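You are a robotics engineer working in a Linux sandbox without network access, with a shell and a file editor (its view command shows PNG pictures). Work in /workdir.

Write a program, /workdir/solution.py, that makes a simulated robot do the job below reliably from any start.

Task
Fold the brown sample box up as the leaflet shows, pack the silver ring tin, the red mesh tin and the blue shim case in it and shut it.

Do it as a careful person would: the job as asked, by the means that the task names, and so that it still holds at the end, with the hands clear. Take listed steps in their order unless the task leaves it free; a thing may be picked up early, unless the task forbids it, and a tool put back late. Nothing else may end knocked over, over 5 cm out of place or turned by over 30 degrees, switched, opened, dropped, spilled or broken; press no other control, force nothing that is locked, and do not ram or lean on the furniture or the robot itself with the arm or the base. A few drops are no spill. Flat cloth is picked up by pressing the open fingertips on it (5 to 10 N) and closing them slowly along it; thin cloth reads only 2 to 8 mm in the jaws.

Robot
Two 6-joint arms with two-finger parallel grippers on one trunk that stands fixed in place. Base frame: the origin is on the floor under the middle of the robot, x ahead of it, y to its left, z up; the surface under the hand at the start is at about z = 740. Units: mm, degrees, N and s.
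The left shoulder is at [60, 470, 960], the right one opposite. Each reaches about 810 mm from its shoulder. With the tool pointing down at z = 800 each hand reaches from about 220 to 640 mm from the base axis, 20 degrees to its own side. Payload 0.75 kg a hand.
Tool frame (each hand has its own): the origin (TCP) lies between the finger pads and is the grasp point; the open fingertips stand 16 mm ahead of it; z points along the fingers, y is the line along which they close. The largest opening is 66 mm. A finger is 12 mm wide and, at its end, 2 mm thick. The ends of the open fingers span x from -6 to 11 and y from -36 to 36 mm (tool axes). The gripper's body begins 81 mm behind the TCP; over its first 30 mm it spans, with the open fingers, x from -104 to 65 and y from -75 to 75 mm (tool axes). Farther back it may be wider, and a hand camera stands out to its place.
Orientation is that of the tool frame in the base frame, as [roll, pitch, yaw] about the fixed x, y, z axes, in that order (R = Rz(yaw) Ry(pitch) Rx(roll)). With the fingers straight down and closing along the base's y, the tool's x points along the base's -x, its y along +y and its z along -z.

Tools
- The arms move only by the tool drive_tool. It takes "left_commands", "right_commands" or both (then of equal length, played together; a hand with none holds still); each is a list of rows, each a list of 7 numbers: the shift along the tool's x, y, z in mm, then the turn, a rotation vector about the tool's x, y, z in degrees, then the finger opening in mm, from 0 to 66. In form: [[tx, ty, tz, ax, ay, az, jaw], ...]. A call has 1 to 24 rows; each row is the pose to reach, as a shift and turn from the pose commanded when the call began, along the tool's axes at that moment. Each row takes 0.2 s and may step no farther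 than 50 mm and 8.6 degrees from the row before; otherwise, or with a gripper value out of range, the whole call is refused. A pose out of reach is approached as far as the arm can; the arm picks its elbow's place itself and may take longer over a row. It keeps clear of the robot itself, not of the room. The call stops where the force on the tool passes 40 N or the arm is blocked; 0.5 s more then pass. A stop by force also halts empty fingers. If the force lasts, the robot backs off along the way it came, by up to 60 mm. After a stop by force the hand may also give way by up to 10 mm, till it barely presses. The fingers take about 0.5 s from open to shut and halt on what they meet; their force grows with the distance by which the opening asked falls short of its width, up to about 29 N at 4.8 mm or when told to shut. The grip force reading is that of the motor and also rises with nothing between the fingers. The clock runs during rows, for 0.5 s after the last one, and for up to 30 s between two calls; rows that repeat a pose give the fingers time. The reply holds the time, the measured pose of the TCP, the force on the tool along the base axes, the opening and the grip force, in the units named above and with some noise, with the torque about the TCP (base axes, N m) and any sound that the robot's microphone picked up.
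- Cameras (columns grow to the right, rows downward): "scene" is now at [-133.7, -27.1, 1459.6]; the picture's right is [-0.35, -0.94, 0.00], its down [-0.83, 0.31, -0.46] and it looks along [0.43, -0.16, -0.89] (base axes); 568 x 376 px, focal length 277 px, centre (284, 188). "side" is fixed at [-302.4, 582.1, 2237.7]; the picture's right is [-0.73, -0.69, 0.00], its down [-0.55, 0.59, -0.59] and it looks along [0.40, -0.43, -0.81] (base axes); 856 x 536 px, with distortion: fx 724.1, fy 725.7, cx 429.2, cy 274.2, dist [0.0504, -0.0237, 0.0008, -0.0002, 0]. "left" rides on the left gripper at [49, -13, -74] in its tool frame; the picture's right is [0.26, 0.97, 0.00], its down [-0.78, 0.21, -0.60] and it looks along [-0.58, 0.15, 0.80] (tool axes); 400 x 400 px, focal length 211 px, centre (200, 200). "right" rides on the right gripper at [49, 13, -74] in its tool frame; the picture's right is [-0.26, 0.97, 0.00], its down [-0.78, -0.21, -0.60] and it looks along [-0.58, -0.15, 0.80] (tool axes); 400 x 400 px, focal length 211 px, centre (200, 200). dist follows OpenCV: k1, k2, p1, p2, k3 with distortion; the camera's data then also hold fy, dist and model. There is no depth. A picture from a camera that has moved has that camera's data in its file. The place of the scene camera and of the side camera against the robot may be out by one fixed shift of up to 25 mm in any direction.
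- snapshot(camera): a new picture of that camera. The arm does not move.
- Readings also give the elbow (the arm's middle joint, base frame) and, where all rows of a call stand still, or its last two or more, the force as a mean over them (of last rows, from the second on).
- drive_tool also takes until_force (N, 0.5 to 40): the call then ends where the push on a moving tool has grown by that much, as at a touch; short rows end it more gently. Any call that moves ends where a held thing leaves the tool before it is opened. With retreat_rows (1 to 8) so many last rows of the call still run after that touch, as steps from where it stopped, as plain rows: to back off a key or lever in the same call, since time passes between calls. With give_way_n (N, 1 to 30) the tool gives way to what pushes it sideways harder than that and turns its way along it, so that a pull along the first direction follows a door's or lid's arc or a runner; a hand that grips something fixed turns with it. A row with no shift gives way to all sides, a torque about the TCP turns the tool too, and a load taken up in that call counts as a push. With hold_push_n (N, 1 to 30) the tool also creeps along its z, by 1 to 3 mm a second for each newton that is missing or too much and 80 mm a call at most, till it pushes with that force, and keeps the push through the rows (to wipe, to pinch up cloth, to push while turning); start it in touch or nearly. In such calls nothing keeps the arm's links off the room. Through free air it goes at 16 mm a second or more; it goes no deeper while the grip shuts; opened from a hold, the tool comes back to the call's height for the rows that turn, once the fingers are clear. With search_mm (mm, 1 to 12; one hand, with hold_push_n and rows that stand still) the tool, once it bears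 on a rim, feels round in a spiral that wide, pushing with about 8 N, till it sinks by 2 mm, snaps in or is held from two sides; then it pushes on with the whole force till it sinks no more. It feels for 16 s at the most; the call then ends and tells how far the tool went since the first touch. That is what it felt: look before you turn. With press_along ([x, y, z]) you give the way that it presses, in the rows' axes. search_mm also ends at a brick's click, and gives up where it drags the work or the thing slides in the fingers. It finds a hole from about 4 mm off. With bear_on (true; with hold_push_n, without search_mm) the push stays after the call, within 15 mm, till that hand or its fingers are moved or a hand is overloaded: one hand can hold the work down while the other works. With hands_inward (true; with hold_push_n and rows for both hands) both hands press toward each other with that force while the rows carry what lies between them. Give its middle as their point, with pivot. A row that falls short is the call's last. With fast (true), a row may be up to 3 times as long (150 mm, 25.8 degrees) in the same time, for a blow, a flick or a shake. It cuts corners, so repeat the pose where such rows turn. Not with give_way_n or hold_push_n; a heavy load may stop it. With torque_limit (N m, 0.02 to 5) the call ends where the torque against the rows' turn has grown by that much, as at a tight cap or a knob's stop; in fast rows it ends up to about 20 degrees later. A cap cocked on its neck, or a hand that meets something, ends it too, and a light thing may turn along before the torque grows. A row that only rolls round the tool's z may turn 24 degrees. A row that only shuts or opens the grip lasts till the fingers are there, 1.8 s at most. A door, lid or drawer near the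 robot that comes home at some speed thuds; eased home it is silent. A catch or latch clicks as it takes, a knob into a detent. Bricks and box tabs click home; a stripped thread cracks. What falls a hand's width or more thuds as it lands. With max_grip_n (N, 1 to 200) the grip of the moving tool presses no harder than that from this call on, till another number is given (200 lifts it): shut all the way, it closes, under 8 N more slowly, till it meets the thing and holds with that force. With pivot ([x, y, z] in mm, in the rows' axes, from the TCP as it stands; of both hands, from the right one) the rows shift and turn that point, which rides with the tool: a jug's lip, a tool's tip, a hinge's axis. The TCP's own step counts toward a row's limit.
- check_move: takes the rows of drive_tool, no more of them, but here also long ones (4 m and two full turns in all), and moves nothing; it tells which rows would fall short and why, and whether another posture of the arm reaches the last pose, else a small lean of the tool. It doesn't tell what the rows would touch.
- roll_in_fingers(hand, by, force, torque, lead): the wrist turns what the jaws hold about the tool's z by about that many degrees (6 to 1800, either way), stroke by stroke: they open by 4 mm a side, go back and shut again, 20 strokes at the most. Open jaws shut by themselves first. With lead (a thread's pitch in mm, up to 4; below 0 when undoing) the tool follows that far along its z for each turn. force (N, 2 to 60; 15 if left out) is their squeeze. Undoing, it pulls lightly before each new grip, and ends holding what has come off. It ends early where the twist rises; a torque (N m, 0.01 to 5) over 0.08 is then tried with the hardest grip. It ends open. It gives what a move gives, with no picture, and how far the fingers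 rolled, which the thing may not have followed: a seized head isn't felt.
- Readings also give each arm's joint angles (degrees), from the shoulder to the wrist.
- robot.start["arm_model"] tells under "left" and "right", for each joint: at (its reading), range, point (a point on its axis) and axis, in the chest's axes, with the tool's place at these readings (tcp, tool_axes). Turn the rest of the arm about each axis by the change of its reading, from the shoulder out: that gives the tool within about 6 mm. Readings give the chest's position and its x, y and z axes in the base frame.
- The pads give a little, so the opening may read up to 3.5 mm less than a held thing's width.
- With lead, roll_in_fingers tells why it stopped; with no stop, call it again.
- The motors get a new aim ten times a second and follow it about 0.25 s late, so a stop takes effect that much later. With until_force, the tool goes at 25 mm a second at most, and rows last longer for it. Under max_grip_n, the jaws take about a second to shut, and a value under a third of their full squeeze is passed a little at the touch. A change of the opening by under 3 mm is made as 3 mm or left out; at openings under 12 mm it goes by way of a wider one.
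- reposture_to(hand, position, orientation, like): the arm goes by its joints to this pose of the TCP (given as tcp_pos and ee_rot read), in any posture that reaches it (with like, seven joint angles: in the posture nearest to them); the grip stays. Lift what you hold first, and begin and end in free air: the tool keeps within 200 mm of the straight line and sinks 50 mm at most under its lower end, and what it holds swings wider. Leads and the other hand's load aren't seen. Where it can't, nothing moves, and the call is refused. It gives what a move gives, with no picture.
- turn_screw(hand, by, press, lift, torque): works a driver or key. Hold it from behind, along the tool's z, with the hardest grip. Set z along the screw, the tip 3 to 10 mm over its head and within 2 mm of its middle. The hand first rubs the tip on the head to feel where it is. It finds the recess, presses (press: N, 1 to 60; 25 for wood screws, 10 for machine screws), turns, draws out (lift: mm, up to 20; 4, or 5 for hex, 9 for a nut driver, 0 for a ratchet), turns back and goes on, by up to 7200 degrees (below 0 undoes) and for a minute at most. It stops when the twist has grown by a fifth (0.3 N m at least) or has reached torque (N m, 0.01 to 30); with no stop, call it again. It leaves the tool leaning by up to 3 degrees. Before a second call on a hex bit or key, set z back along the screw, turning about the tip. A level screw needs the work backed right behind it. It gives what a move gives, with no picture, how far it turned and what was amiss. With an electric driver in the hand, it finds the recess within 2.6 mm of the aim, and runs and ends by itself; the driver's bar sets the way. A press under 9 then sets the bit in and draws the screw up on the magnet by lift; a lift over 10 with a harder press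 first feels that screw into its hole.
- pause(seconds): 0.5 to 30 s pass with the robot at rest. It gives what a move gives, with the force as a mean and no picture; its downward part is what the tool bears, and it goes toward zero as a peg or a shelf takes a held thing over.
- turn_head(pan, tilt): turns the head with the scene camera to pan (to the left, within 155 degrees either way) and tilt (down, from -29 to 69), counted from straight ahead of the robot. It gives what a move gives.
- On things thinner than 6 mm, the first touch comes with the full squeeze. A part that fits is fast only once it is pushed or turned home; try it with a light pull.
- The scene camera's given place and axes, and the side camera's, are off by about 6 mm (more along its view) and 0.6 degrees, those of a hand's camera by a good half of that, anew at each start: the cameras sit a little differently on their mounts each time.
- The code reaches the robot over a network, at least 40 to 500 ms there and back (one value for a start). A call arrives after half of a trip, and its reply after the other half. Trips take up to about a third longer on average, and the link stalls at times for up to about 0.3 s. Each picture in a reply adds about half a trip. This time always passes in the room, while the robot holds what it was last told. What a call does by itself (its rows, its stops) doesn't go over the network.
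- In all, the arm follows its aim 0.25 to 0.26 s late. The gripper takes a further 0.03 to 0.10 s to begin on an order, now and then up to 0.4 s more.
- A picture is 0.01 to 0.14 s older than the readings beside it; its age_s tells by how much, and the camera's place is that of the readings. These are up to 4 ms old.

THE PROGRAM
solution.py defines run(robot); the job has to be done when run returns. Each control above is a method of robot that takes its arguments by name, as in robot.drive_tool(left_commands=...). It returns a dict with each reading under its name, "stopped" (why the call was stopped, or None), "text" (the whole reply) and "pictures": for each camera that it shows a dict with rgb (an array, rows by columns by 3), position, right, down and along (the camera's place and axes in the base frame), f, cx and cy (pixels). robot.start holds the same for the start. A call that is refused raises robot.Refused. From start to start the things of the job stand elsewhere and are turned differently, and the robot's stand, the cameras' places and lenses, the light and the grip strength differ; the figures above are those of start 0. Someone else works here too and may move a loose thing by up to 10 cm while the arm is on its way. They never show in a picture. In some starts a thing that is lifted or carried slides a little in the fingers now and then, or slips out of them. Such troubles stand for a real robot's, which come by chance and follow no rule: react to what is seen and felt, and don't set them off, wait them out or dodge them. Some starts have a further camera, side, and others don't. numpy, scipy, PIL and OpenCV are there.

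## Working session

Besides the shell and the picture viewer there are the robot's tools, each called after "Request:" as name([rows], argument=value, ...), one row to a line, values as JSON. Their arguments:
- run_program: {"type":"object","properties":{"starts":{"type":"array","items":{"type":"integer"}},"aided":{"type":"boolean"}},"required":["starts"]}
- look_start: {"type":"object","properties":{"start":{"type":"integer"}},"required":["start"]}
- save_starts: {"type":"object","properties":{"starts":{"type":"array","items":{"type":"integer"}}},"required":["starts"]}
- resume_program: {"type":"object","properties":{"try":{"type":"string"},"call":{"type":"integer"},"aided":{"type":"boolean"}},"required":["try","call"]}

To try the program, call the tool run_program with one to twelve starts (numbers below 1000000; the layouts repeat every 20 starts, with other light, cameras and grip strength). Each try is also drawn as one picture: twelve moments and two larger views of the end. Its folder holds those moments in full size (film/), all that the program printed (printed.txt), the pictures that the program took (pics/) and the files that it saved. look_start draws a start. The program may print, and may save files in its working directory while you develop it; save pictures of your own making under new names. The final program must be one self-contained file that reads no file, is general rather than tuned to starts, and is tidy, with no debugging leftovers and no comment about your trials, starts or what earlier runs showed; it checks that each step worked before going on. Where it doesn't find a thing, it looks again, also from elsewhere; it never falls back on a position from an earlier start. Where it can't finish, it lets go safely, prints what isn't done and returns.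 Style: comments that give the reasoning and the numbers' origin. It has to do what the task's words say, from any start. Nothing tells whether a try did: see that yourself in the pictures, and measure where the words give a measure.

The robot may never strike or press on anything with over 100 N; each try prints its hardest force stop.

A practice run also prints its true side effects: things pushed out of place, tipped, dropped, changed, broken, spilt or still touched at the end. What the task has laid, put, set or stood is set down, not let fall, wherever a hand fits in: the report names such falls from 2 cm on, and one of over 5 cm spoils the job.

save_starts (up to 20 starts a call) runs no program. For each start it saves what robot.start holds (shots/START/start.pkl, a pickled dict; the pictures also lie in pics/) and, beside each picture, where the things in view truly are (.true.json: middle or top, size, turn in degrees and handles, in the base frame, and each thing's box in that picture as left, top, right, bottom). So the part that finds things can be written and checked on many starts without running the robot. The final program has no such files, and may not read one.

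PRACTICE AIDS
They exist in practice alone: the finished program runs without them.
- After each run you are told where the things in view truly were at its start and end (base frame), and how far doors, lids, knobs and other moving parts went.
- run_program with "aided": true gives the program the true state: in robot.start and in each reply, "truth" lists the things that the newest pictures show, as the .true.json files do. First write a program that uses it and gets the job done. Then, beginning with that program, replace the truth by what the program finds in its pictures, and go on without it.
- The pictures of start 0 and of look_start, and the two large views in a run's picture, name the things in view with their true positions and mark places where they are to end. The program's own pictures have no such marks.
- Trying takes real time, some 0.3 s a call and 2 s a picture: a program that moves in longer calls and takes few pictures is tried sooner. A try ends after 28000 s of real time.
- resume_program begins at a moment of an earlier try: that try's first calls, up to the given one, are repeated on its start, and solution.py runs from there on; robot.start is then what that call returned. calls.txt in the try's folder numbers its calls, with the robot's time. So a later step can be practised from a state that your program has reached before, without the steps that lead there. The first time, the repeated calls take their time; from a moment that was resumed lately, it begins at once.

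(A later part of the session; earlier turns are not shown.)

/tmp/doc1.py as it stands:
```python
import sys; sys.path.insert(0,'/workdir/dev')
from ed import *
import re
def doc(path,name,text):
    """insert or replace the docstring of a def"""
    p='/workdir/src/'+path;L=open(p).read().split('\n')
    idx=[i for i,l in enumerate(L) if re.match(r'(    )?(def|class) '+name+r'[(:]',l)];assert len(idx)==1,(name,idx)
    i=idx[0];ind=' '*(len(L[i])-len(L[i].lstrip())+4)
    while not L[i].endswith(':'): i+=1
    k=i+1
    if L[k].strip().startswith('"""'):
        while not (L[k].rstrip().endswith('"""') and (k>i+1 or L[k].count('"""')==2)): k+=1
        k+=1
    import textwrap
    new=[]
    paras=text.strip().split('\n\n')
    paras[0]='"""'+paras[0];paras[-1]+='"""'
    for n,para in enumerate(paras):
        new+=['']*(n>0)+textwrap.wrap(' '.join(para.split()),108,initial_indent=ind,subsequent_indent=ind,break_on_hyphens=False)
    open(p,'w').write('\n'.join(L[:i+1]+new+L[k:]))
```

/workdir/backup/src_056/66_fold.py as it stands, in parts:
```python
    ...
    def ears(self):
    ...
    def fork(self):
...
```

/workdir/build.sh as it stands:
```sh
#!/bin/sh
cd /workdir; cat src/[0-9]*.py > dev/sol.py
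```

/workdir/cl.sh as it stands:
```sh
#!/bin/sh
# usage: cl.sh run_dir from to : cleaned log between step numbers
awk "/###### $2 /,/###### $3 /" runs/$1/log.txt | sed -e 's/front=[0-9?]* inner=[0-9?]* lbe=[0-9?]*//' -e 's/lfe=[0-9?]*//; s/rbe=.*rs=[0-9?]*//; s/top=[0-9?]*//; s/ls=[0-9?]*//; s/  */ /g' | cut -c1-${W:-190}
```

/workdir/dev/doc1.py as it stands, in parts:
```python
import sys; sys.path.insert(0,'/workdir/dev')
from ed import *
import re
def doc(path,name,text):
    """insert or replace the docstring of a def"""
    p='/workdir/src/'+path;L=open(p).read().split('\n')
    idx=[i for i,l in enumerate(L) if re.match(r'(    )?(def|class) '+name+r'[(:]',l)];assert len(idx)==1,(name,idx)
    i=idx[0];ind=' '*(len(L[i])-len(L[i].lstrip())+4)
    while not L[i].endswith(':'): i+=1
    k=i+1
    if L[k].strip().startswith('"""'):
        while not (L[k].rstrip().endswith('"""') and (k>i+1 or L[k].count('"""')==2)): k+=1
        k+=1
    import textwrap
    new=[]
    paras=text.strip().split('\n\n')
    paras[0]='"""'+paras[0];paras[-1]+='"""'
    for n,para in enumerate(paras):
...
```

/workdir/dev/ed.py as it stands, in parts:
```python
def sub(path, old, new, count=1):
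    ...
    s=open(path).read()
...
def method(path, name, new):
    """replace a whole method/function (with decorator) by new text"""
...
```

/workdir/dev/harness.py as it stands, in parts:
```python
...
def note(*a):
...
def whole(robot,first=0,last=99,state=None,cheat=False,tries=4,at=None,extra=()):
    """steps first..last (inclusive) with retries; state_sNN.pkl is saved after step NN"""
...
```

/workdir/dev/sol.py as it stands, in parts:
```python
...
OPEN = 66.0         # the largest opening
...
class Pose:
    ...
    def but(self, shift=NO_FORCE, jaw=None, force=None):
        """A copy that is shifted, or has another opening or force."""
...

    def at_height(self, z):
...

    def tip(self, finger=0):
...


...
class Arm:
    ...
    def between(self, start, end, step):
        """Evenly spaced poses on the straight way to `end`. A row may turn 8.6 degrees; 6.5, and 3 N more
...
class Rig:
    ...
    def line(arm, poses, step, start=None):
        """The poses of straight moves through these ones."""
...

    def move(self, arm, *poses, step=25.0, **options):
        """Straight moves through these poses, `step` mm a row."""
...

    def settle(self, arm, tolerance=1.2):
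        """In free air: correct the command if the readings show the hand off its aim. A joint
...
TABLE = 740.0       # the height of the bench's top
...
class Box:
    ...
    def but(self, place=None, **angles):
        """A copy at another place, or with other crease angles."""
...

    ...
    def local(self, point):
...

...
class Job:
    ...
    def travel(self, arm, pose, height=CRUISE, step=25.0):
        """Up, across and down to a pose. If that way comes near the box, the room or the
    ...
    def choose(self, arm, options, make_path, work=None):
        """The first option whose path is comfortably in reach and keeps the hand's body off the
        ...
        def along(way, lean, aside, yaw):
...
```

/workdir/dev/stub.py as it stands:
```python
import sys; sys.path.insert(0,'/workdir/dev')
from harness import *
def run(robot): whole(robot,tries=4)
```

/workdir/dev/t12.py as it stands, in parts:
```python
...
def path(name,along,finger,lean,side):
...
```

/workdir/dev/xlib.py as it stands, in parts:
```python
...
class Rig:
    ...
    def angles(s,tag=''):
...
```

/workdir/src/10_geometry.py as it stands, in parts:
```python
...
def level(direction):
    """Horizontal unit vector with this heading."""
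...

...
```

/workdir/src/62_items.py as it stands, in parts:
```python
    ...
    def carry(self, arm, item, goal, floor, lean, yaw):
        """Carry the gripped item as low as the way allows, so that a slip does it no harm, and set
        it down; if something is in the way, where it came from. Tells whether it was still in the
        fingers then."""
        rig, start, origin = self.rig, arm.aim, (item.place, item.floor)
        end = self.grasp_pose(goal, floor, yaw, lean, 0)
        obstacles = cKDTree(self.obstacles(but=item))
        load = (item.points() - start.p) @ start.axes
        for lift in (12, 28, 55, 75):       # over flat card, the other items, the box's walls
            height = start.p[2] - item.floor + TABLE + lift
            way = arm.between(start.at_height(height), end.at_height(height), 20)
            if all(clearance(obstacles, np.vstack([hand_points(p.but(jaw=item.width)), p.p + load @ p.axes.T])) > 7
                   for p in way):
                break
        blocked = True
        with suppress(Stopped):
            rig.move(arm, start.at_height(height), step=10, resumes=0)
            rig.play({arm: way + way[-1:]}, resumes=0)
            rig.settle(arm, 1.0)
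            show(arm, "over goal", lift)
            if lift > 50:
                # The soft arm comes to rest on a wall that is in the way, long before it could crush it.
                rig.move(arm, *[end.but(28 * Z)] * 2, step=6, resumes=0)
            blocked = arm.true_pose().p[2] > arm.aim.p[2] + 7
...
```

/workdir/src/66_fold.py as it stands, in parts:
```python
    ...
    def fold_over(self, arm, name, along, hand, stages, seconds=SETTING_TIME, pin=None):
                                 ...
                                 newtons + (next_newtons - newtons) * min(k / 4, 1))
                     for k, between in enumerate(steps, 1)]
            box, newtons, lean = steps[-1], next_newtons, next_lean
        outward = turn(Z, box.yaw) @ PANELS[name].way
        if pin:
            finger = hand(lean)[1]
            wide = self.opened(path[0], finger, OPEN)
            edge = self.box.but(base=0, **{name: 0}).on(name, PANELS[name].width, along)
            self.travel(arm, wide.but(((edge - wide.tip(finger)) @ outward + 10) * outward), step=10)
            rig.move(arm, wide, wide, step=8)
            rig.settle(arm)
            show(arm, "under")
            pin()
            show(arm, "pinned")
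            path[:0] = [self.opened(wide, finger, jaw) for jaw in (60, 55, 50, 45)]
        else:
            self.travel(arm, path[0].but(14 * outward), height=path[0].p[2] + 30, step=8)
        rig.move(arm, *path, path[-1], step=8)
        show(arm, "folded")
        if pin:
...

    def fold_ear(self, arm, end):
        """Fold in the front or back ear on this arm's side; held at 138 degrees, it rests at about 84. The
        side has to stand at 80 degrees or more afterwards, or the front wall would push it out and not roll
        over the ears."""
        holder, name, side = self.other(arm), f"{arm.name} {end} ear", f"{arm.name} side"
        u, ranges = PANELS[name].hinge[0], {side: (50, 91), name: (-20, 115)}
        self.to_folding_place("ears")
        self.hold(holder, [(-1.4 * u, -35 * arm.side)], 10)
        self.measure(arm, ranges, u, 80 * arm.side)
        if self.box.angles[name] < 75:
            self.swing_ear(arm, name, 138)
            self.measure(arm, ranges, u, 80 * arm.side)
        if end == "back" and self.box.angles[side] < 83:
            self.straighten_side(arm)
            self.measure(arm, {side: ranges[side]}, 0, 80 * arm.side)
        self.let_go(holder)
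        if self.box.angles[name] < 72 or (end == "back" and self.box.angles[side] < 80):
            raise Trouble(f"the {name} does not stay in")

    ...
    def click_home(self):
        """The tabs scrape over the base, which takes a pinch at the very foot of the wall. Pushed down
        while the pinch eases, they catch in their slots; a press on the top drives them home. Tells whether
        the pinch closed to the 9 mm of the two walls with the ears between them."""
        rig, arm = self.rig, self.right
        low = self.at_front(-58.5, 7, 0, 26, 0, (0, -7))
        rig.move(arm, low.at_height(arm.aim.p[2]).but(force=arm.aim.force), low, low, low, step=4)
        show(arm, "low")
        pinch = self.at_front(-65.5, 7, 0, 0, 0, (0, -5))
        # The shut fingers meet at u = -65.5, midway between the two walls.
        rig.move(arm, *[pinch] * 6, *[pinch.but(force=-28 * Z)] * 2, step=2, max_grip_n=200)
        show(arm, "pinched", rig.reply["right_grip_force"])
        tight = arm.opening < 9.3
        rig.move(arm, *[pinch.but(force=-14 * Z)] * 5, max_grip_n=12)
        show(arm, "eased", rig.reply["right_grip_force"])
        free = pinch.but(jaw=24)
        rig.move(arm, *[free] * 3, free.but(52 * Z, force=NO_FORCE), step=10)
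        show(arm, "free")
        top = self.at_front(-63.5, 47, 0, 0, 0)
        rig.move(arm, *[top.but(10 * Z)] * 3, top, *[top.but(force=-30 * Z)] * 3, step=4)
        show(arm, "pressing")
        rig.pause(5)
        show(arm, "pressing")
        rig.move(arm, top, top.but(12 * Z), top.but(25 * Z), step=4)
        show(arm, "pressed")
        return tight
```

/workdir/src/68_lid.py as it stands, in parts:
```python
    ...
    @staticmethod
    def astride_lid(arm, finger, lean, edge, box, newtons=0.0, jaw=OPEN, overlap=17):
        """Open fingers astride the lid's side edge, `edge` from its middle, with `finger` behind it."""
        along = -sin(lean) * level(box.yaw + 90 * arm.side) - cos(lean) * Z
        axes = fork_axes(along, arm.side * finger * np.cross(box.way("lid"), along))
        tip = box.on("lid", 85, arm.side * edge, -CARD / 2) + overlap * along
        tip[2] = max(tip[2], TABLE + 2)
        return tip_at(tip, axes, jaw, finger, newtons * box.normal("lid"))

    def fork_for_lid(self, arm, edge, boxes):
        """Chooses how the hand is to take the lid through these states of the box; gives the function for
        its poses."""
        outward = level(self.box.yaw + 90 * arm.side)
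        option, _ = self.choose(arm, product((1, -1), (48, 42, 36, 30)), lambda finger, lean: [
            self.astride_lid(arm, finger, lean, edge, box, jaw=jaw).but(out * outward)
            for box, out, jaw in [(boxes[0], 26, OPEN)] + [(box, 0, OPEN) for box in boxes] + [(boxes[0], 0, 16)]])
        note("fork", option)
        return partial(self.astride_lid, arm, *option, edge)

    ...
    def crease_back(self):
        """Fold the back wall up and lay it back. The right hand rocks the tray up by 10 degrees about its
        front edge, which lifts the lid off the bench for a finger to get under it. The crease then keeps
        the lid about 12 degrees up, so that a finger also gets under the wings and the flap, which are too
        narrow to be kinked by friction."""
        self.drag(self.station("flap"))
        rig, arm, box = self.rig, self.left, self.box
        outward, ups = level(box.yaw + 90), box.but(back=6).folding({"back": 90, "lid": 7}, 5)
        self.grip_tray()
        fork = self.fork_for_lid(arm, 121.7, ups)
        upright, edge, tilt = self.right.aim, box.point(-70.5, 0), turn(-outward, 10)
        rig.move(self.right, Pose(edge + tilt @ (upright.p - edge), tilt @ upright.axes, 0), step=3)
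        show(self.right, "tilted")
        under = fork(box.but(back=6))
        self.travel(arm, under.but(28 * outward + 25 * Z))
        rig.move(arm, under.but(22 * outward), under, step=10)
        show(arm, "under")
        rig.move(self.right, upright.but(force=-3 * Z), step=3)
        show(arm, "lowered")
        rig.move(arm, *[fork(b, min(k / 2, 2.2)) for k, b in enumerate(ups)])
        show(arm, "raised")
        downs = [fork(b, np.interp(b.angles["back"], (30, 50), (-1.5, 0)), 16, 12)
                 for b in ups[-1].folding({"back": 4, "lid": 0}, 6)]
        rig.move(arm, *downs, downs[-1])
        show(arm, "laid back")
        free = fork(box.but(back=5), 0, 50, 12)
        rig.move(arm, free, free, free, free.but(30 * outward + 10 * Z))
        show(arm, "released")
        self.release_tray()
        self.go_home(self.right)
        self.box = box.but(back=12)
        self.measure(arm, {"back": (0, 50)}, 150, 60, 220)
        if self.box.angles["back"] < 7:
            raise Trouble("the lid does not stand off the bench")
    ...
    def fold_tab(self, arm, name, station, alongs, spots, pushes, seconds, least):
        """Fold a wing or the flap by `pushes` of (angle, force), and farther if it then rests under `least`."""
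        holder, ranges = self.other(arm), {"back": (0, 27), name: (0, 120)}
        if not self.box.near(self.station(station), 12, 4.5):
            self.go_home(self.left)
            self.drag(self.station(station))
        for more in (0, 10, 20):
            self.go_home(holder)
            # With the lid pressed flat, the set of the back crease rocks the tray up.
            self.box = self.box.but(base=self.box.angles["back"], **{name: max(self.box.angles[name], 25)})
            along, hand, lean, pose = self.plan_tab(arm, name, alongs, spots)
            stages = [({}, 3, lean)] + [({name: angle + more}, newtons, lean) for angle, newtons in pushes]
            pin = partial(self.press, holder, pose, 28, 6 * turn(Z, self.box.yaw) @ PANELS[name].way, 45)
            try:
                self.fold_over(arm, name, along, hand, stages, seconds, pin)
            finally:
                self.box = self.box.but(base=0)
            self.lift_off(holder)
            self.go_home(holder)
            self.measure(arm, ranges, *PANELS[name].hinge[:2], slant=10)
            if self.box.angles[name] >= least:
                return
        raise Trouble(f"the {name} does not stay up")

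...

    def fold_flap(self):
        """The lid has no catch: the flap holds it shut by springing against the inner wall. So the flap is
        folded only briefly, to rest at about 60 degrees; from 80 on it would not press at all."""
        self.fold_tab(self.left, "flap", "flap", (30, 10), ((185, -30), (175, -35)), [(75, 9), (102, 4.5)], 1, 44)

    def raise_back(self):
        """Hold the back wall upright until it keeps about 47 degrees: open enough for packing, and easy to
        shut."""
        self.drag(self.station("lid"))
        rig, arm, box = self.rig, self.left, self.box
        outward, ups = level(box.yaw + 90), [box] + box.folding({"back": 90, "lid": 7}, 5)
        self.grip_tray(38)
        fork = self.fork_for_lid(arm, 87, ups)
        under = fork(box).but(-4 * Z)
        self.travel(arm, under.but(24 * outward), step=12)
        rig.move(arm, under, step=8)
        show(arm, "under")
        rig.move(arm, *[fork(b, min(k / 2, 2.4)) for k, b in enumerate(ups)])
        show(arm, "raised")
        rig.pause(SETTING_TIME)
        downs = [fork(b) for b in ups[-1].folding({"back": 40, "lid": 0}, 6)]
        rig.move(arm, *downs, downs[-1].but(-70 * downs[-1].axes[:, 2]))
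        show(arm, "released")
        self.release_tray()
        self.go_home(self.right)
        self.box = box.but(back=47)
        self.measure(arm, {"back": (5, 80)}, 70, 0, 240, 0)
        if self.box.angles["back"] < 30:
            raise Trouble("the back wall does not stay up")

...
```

```bash
cd /workdir && cat > /tmp/e2.py <<'EOF'
exec(open('/workdir/dev/doc1.py').read())
sub('66_fold.py','''        rig.move(arm, top, top.but(12 * Z), top.but(25 * Z), step=4)
''','''        # The tips may have sunk into a crease; drawn straight up, they would take the box along.
        rig.move(arm, top, *[top.but(jaw=24)] * 4, top.but(25 * Z, jaw=24), step=4)
''')
sub('66_fold.py','''            self.travel(arm, wide.but(((edge - wide.tip(finger)) @ outward + 10) * outward), step=10)
            rig.move(arm, wide, wide, step=8)
            rig.settle(arm)
''','''            # On the bench the tip would stick short of its place, so it comes in as high as the edge allows.
            high = wide.but(np.clip(edge[2] - TABLE - 25, 0, 8) * Z)
            self.travel(arm, high.but(((edge - high.tip(finger)) @ outward + 10) * outward), step=10)
            rig.move(arm, high, high, step=8)
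            rig.settle(arm)
            rig.move(arm, wide, step=4)
''')
sub('66_fold.py','if self.box.angles[name] < 75:\n            self.swing_ear','if self.box.angles[name] < 77:\n            self.swing_ear')
sub('66_fold.py','if self.box.angles[name] < 72 or','if self.box.angles[name] < 76 or')
doc('66_fold.py','fold_ear','''Fold in the front or back ear on this arm's side; held at 138 degrees, it rests at about 84. At 75 it would prop the next wall open. The side has to stand at 80 degrees or more afterwards, or the front wall would push it out and not roll over the ears.''')
sub('68_lid.py','for more in (0, 10, 20):','for more in (0, 5, 15):')
sub('68_lid.py','[(75, 9), (102, 4.5)], 1, 44)','[(75, 9), (110, 4)], 1, 54)')
doc('68_lid.py','fold_flap','''The lid has no catch: the flap holds it shut by springing against the inner wall. So the flap is folded only briefly, to rest at about 65 degrees. From 80 on it would not press at all; under 54 it is too flat for a fingertip to tuck it in.''')
sub('68_lid.py','''        under = fork(box.but(back=6))
''','''        # The tray may shift by 6 mm as it is rocked, so the finger reaches well under the wing.
        under = fork(box.but(back=6), overlap=27)
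''')
sub('68_lid.py','''fork(b, min(k / 2, 2.2)) for k, b in enumerate(ups)''','''fork(b, min(k / 2, 2.2), overlap=27) for k, b in enumerate(ups)''')
sub('62_items.py','''        for lift in (12, 28, 55, 75):       # over flat card, the other items, the box's walls
            height = start.p[2] - item.floor + TABLE + lift
            way = arm.between(start.at_height(height), end.at_height(height), 20)
''','''        round_lid = start.but(-max(self.box.local(start.tip())[0], 0) * level(self.box.yaw))
        # The lifts clear flat card, the other items and the box's walls.
        for stops, lift in product(([end], [round_lid, end]), (12, 28, 55, 75)):
            height = start.p[2] - item.floor + TABLE + lift
            way = rig.line(arm, [stop.at_height(height) for stop in stops], 20, start.at_height(height))
''')
sub('62_items.py','''        blocked = True
        with suppress(Stopped):''','''        blocked = True
        with suppress(Trouble):''')
EOF
python3 /tmp/e2.py && ./build.sh && grep -n "class Stopped\|class Trouble" -A1 src/10_geometry.py; sed -n 84,121p src/62_items.py; python3 dev/mc.py 0 2
```

```text
27:class Trouble(Exception):
28-    """A step could not be done or did not take."""
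--
31:class Stopped(Trouble):
32-    """The robot ended a move early."""
    def take(self, arm, item, goal, floor):
        """Grip the item; gives the lean and the yaw with which to set it down, or None if
        it was not where it had been seen."""
        rig, planner = self.rig, self.planner(arm, item, goal, floor)
        if planner is None:
            raise Trouble(f"there is no room to set the {item.name} down")
        for _ in range(4):
            plan = planner(item.place)
            if plan is None:
                self.nudge(arm, item, planner)
            else:
                lean, yaw, put_yaw = plan
                pose = self.grasp_pose(item.place, item.floor, yaw, lean, OPEN)
                self.travel(arm, pose.but(48 * Z))
            # The last look comes from just above, as someone may have moved it meanwhile.
            place, score = item.search(rig.picture(arm), item.place[:2], (45, 45), item.floor)
            note("hover", item.name, plan, place - item.place, score)
            if score < SEEN:
                return None
            still = np.hypot(*(place - item.place)[:2]) < 12 and abs(wrap(place[2] - item.place[2], 180)) < 10
            if plan and still:
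                yaw, item.place = yaw + wrap(place[2] - item.place[2], 180), place
                break
            item.place = place
        else:
            return None
        pose = self.grasp_pose(item.place, item.floor, yaw, lean, item.wide)
        rig.move(arm, pose.but(22 * Z), pose.but(20 * Z), step=10)
        rig.settle(arm, 1.2)
        rig.move(arm, pose, pose, step=6)
        show(arm, "at grasp")
        if arm.true_pose().p[2] > pose.p[2] + 6:        # a finger has come down on it
            return None
        # 20 N is many times what its weight needs, and spares the thin walls the full squeeze.
        rig.move(arm, *[pose.but(jaw=0)] * 2, max_grip_n=20)
        show(arm, "gripped")
        return (lean, put_yaw) if self.holds(arm, item) else None

seed 0 aside 49 sum 4879244.91 | crease_back l [ 0. 38. 16. 28. -7.]
seed 1 aside 3 sum 5256442.72
```

```bash
cd /workdir && cat dev/mc.py | cut -c1-220 | head -50; python3 dev/mc.py 2 10 9 9
```

```text
"""Monte-Carlo dry run: python3 dev/mc.py seed0 seed1 [first last]"""
from d1 import *
import os,traceback
sol.note=lambda *a:None
A,B=(map(int,sys.argv[3:5]) if len(sys.argv)>3 else (1,17))
exec(os.environ.get('X',''))
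for seed in range(int(sys.argv[1]),int(sys.argv[2])):
    g=np.random.default_rng(seed);k=seed%20
    D=0 if k==15 else g.choice(eval(os.environ.get('SET','[0,0,0,0,-50,50]')));os.environ['ASIDE']=str(D)
    j=setup(k);e=g.normal(0,4)
    for a in j.rig.arms:
        a.aside+=e;a.offset=np.clip(g.normal(0,1,6),-2,2)*vec(.8,.6,.6,2,2,2);a.aim=j.home(a);a.joints=a.read=a.reading_for(a.aim);a.commanded=a.command_for(a.aim)
    def locate(p):
        f=sys._getframe(1);slid=f.f_code.co_name=='find_box' and sys._getframe(2).f_code.co_name in('slide','drag') and any(np.allclose(j.box.place,j.station(P)) for P in STATIONS)
        j.box=j.box.but(j.box.place+g.normal(0,1,3)*((5,5,1.8) if slid else (1,1,.3)));return True
    def gauge(p,r,b):
        def v(n,a):
            if n in('left side','right side') and a>60: return np.clip(g.normal(86,2),80,91)
            if 'wing' in n and a>60: return g.normal(95,3)
            if 'ear' in n and a>60: return g.normal(86,3)
            return np.clip(a+g.normal(0,2.5 if 20<a<85 else 1),*r[n]) if a else 0
        j.box=j.box.but(**{n:v(n,j.box.angles[n]) for n in r})
    j.locate,j.gauge=locate,gauge
    old=j.rig.play;H=[0.0]
    def play(paths,old=old,**o):
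        for arm,path in paths.items():
            if min(map(arm.spare,path))<min(-4,arm.spare(arm.aim)-2): raise Trouble(f'{arm.name} reach')
        f=sys._getframe(2);old(paths,**o);H[0]+=sum(p.p.sum()+p.axes[0].sum()+p.force.sum()+p.jaw for path in paths.values() for p in path)
        if f.f_code.co_name=='take' or (f.f_code.co_name=='carry' and f.f_locals['arm'].aim.jaw==0): f.f_locals['arm'].opening=f.f_locals['item'].width
        if f.f_code.co_name=='click_home': j.rig.clicks+=1
    j.rig.play=play
    out=[]
    if A>1:
        j.ring.place,j.case.place=j.on_bench(LEFT_SIDINGS);j.box=Box(*j.station("sides")+g.normal(0,1,3)*(4,4,1.5))
    if A>3: j.box=j.box.but(**{f'{s} side':86 for s in('left','right')},**{f'{s} {e} ear':-15 for s in('left','right') for e in('front','back')})
    if A>7: j.box=j.box.but(**{f'{s} {e} ear':86 for s in('left','right') for e in('front','back')})
    if A>8: j.box=j.box.but(j.station("front"),**TRAY)
    if A>11: j.box=j.box.but(j.station("flap"),back=14,flap=55,**{'left wing':95})
    for name,step,*args in j.steps()[A:B+1]:
        try: step(*args)
        except Trouble as e:
            out.append(f"FAIL {name}: {e} {[f.name for f in traceback.extract_tb(e.__traceback__)][1:]} {j.box.place}");pickle.dump((j.box,[(a.offset,a.aside) for a in j.rig.arms],[i.place for i in j.items]),open(f'/tmp/
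    for key,v in LOG.items():
        if v[0]<-2 or v[1]<14 or v[2]<0.5 or v[3]<15 or v[4]<-6: out.append(f'{key} {v.round()}')
    LOG.clear();print(f'seed {seed} aside {j.left.aside:.0f} sum {H[0]:.2f}',*out,sep=' | ',flush=True)
seed 2 aside 48 sum 278174.75
seed 3 aside -60 sum 285287.12
seed 4 aside -51 sum 284132.43
seed 5 aside -55 sum 282605.04
seed 6 aside 7 sum 269336.46
seed 7 aside 51 sum 336548.28
seed 8 aside -55 sum 278931.51
seed 9 aside 1 sum 285380.47
```

```bash
cd /workdir && grep -n "LOG" dev/d1.py | cut -c1-330; python3 dev/mc.py 10 16 9 17
```

```text
seed 10 aside -53 sum 1832970.28
seed 11 aside 5 sum 2125406.09
seed 12 aside 4 sum 1968922.75
seed 13 aside 38 sum 2006989.04
seed 14 aside -4 sum 1943737.10
seed 15 aside -56 sum 1858836.48
```

```bash
cd /workdir && grep -n "LOG" dev/*.py | grep -v mc.py | cut -c1-420 | head -5
```

```text
dev/dry.py:5:LOG={}
dev/dry.py:29:                LOG[key]=np.minimum(LOG.get(key,v),v)
dev/dry.py:33:    for k,v in LOG.items():
dev/dry.py:35:    LOG.clear()
dev/t2.py:4:LOG.clear()
```

```bash
cd /workdir && sed -n 18,29p dev/dry.py | cut -c1-260; cat > solution.py <<'EOF'
import sys; sys.path.insert(0,'/workdir/dev')
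from harness import *
def run(robot): whole(robot,9,17,'/workdir/runs/074_start52/state_s08.pkl')
EOF
grep "saved s08" runs/074_start52/log.txt runs/074_start50/log.txt | cut -c1-80
```

```text
        w=where();ob=cKDTree(j.obstacles())
        for k in range(max(map(len,paths.values()))):
            for arm,p in paths.items():
                new=p[min(k,len(p)-1)];a,b=arm.commanded;arm.aim=new;c,d=arm.commanded=arm.command_for(new)
                if np.linalg.norm(c-a)>50 or np.linalg.norm(to_rotvec(b.T@d))>8.6: print('STEP',w,np.linalg.norm(c-a),np.linalg.norm(to_rotvec(b.T@d)))
                arm.read=arm.joints;arm.opening=new.jaw
            H=[np.vstack([hand_points(a.aim),fore(a)]) for a in rig.arms];hh=gap(*H)
            for arm in paths:
                body=arm.aim.p+BODY@arm.aim.axes.T
                room=arm.room(arm.aim)
                v=vec(arm.spare(arm.aim),hh,ob.query(body)[0].min(),body[:,2].min()-TABLE,room);key=w+' '+arm.name[0]
                LOG[key]=np.minimum(LOG.get(key,v),v)
runs/074_start52/log.txt:[307] === saved s08 call 307 t 925.4 T[446, -45, 742] 2
runs/074_start50/log.txt:[306] === saved s08 call 306 t 978.9 T[447, -35, 742] 2
```

```bash
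cd /workdir && cat > /tmp/e3.py <<'EOF'
exec(open('/workdir/dev/doc1.py').read())
sub('68_lid.py','def astride_lid(arm, finger, lean, edge, box, newtons=0.0, jaw=OPEN, overlap=17):','def astride_lid(arm, finger, lean, edge, box, newtons=0.0, jaw=OPEN, overlap=12):')
method('68_lid.py','fork_for_lid','''    def fork_for_lid(self, arm, edge, overlap, boxes):
        """Chooses how the hand is to take the lid through these states of the box, `overlap` along its
        finger from the tip; gives the function for its poses."""
        outward = level(self.box.yaw + 90 * arm.side)

        def path(finger, lean):
            fork = partial(self.astride_lid, arm, finger, lean, edge)
            ups = [fork(box, overlap=overlap) for box in boxes]
            return [ups[0].but(26 * outward), *ups, fork(boxes[0], jaw=16)]
        option, _ = self.choose(arm, product((1, -1), (48, 42, 36, 30)), path)
        note("fork", option)
        return partial(self.astride_lid, arm, *option, edge, overlap=overlap)
''')
sub('68_lid.py','''        fork = self.fork_for_lid(arm, 121.7, ups)
''','''        # The tray may shift by 6 mm as it is rocked, so the finger reaches well under the wing.
        fork = self.fork_for_lid(arm, 121.7, 27, ups)
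''')
sub('68_lid.py','''        # The tray may shift by 6 mm as it is rocked, so the finger reaches well under the wing.
        under = fork(box.but(back=6), overlap=27)
''','''        under = fork(box.but(back=6))
''')
sub('68_lid.py','fork(b, min(k / 2, 2.2), overlap=27)','fork(b, min(k / 2, 2.2))')
sub('68_lid.py','(-1.5, 0)), 16, 12)','(-1.5, 0)), 16, overlap=12)')
sub('68_lid.py','fork(box.but(back=5), 0, 50, 12)','fork(box.but(back=5), 0, 50, overlap=12)')
sub('68_lid.py','self.fork_for_lid(arm, 87, ups)','self.fork_for_lid(arm, 87, 17, ups)')
EOF
python3 /tmp/e3.py && ./build.sh && (python3 dev/mc.py 0 1 & SET='[50]' python3 dev/mc.py 20 27 9 13; wait)
```

```text
seed 20 aside 49 sum 1384309.83
seed 21 aside 51 sum 1308440.43
seed 22 aside 44 sum 1350039.47
seed 0 aside 49 sum 4864262.15
seed 23 aside 52 sum 1288450.75
seed 24 aside 55 sum 1275904.29
seed 25 aside 51 sum 1380760.20
seed 26 aside 42 sum 1338456.70
```

Request:
resume_program(try="runs/074_start52", call=307, aided=true)

```text
start 52: the program ran to its end; ended at 1466 s after 212 calls; force stops 0; side effects: none; picture: runs/076_start52/film.png
truly, at the start (base frame, mm): brown sample box middle [384.0, -180.0, 741.0], turned -82.0 degrees; silver ring tin middle [246.0, 71.0, 749.0], turned -68.0 degrees; brown sample box inside top [386.0, -179.0, 743.0], turned -82.0 degrees; red mesh tin middle [338.0, -389.0, 749.0], turned -99.0 degrees; blue shim case middle [490.0, 48.0, 749.0], turned -115.0 degrees; brown sample box left side middle [369.0, -68.0, 741.0], turned to 0.0 degrees (shut 90.0, open 0.0); brown sample box left front ear middle [277.0, -80.0, 741.0], turned to -0.0 degrees (shut 90.0, open 0.0); brown sample box left back ear middle [459.0, -56.0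, 741.0], turned to 0.0 degrees (shut 90.0, open 0.0); brown sample box right front ear middle [307.0, -304.0, 741.0], turned to -0.0 degrees (shut 90.0, open 0.0); brown sample box right side middle [399.0, -292.0, 741.0], turned to 0.0 degrees (shut 90.0, open 0.0); brown sample box left lid wing middle [548.0, -54.0, 741.0], turned to 0.0 degrees (shut 90.0, open 0.0); brown sample box right back ear middle [488.0, -280.0, 741.0], turned to 0.0 degrees (shut 90.0, open 0.0); brown sample box front wall middle [294.0, -192.0, 741.0], turned to -0.0 degrees (shut 90.0, open 0.0); brown sample box back wall middle [474.0, -168.0, 741.0], turned to -0.0 degrees (shut 90.0, open 0.0); brown sample box wall top middle [269.0, -195.0, 741.0], turned to -0.0 degrees (shut 90.0, open 0.0); sample box leaflet middle [605.0, -540.0, 873.0], turned -95.0 degrees
truly, at the end (base frame, mm): brown sample box middle [301.0, -2.0, 741.0], turned -80.0 degrees; silver ring tin middle [278.0, 44.0, 752.0], turned -144.0 degrees; brown sample box inside top [302.0, -2.0, 743.0], turned -80.0 degrees; red mesh tin middle [296.0, -55.0, 752.0], turned -130.0 degrees; blue shim case middle [331.0, 0.0, 752.0], turned -80.0 degrees; brown sample box left side middle [284.0, 88.0, 763.0], turned to 89.7 degrees (shut 90.0, open 0.0); brown sample box left lid wing middle [290.0, 81.0, 766.0], turned to 100.7 degrees (shut 90.0, open 0.0); brown sample box left back ear middle [354.0, 76.0, 763.0], turned to 89.3 degrees (shut 90.0, open 0.0); brown sample box left front ear middle [224.0, 49.0, 763.0], turned to 89.5 degrees (shut 90.0, open 0.0); brown sample box lid middle [308.0, -1.0, 782.0], turned to 94.7 degrees (shut 90.0, open 0.0); brown sample box right side middle [317.0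, -93.0, 763.0], turned to 89.6 degrees (shut 90.0, open 0.0); brown sample box right lid wing middle [321.0, -86.0, 766.0], turned to 92.7 degrees (shut 90.0, open 0.0); brown sample box back wall middle [370.0, 10.0, 763.0], turned to 87.2 degrees (shut 90.0, open 0.0); brown sample box right front ear middle [247.0, -78.0, 763.0], turned to 89.5 degrees (shut 90.0, open 0.0); brown sample box wall top middle [236.0, -14.0, 785.0], turned to 88.4 degrees (shut 90.0, open 0.0); brown sample box lid flap middle [244.0, -13.0, 763.0], turned to 84.9 degrees (shut 90.0, open 0.0)
truly, parts that move: brown sample box left side turns from 90 (shut) to 0 (open) degrees: 0 at the start, 0 to 146.6 on the way, 89.7 at the end; brown sample box left front ear turns from 90 (shut) to 0 (open) degrees: -0 at the start, -28 to 139.9 on the way, 89.5 at the end; brown sample box left back ear turns from 90 (shut) to 0 (open) degrees: 0 at the start, -27.9 to 141.5 on the way, 89.3 at the end; brown sample box right front ear turns from 90 (shut) to 0 (open) degrees: -0 at the start, -27.9 to 139.7 on the way, 89.5 at the end; brown sample box right side turns from 90 (shut) to 0 (open) degrees: 0 at the start, 0 to 146.4 on the way, 89.6 at the end; brown sample box left lid wing turns from 90 (shut) to 0 (open) degrees: 0 at the start, 0 to 168.7 on the way, 100.7 at the end; brown sample box right back ear turns from 90 (shut) to 0 (open) degrees: 0 at the start, -27.9 to 140.8 on the way, 89.3 at the end; brown sample box front wall turns from 90 (shut) to 0 (open) degrees: -0 at the start, -0.1 to 91.3 on the way, 89.3 at the end
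```

```bash
cd /workdir && W=150 ./cl.sh 076_start52 9 13 | grep -vE "locate|saved|homed|choose|travel" | sed 's/jaw [0-9.]* //'
```

```text
[307] ###### 9 the back wall's crease
[312] dragged r tip [-218.3 -123. 27.6] err [-1.1 -0. -0.4] F [ 5.4 3.2 -4.3] T[315, -176, 744] 49 t0 
[318] fork (1, 30)
[319] tilted r tip [-71.7 -15.2 28.5] err [-1.1 -0.2 0.1] F [ 5.4 0.8 -5.1] T[313, -178, 755] 50 t10 
[322] under l tip [193.2 79. 20.5] err [-1.8 -0.6 2. ] F [2.3 6.6 3.7] T[313, -179, 754] 49 t9 lid=-2 
[323] lowered l tip [194.3 78.6 19.8] err [-0.7 -1.1 1.3] F [1.5 4.8 3.2] T[316, -178, 742] 49 t0 lid=3 
[324] raised l tip [ 23.8 116. 103.1] err [-4.5 0.9 1.3] F [8.7 7. 0.7] T[316, -178, 744] 49 t2 back=91 lw=4 lid=9 
[325] laid back l tip [194.6 110.8 5.4] err [-2.2 2. -0.6] F [-1.5 -1. 5.1] T[315, -176, 742] 49 t0 back=91? lw=11 lid=-3 
[326] released l tip [196.3 124.1 23. ] err [ 0.5 0.1 -1.5] F [-2.4 -8. -4.5] T[315, -176, 742] 49 t0 back=91? lw=10 lid=-2 
[331] gauge {'back': (12, 10, 12.5)} 1
[331] ###### 10 the left wing
[331] left wing 0 24 36 1
[337] under l tip [194.6 81.7 21.7] err [ 1.7 0.5 -1.1] F [-0.5 -0.4 1.6] T[315, -176, 741] 49 t0 back=13 lw=10 lid=-2 
[339] pinned l tip [195.1 82.4 20.5] err [ 2.2 1.2 -2.3] F [-0.4 0.3 3.8] T[319, -174, 757] 50 t13 back=13 lw=30 
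[341] folded l tip [191.8 52.6 19.9] err [ 2.1 1.5 -3.6] F [1.3 7.6 9.1] T[319, -175, 757] 50 t13 back=13 lw=168 
[342] held l tip [191.7 51.4 20.2] err [ 1.9 0.3 -3.3] F [-0.4 7. 7.5] T[319, -175, 757] 50 t13 back=13 lw=169 
[343] released l tip [191.4 90.9 61.1] err [ 1.7 0.6 -1.9] F [-2.6 -7. -4.8] T[319, -175, 757] 50 t13 back=13 lw=101 
[348] gauge {'back': (10, 15, 13.7), 'left wing': (94, 99, 100.8)} 1
[348] ###### 11 the flap
[348] flap 30 -12 42 1
[353] under l tip [235.7 33.9 28.8] err [ 0.2 -0.6 3.2] F [-1.1 11.4 2.6] T[318, -176, 741] 50 t0 back=14 lw=101 
[355] pinned l tip [237.5 34.9 24.2] err [ 2. 0.3 -1.5] F [ 1.7 3.9 -0.3] T[321, -177, 758] 51 t14 back=14 flap=25 lw=101 
[356] folded l tip [215.7 34.9 39.1] err [-3.1 2.1 2.4] F [ 3.4 -7.3 0.2] T[321, -177, 758] 51 t14 back=14 flap=116 lw=101 
[357] held l tip [215.6 34.9 39.1] err [-3.2 2.1 2.4] F [ 3.3 -6.3 0.9] T[321, -177, 758] 51 t14 back=14 flap=116 lw=101 
[358] released l tip [251.2 32.6 60.8] err [-0.1 -0.2 -0.3] F [ 0.4 -6.1 -5.1] T[321, -177, 758] 51 t14 back=14 flap=64 lw=101 
[362] gauge {'back': (15, 15, 14.4), 'flap': (65, 62, 64.0)} 1
[362] ###### 12 the right wing
[368] dragged r tip [ 69.8 143. 27.7] err [-0.1 -0.7 -0.3] F [-7.2 -3. 0.3] T[311, -7, 743] 11 t0 back=15 flap=64? lw=101? 
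[371] right wing 0 0 42 -1
[377] under r tip [184.4 -81.7 25.3] err [-0.6 0.4 0. ] F [-5.6 -2.1 4.2] T[311, -7, 741] 11 t0 back=15 flap=64 lw=101 
[379] pinned r tip [184.7 -81.6 25.2] err [-0.3 0.5 -0.1] F [-3.5 -1.6 4.2] T[311, -3, 760] 10 t16 back=16 flap=64 lw=101 rw=21 
[381] folded r tip [187.5 -56.6 25.6] err [ 2.5 -4.2 -0.6] F [-3.2 -6.2 7.5] T[311, -3, 760] 10 t16 back=16 flap=64 lw=101 rw=152 
[382] held r tip [187.8 -56. 24.5] err [ 2.8 -3.7 -1.7] F [-3. -5.9 7. ] T[311, -3, 760] 10 t16 back=16 flap=64 lw=101 rw=156 
[383] released r tip [183.1 -92.4 60.7] err [-1.9 -0.9 -4.9] F [ 6. 2.6 -5.1] T[311, -3, 760] 10 t16 back=16 flap=64 lw=101 rw=93 
[387] gauge {'back': (15, 16, 15.9), 'right wing': (94, 93, 92.8)} 1
[387] ###### 13 the back wall
```

```bash
cd /workdir && cp dev/stub.py solution.py && cp -r src backup/src_077
```

```text
(no output)
```

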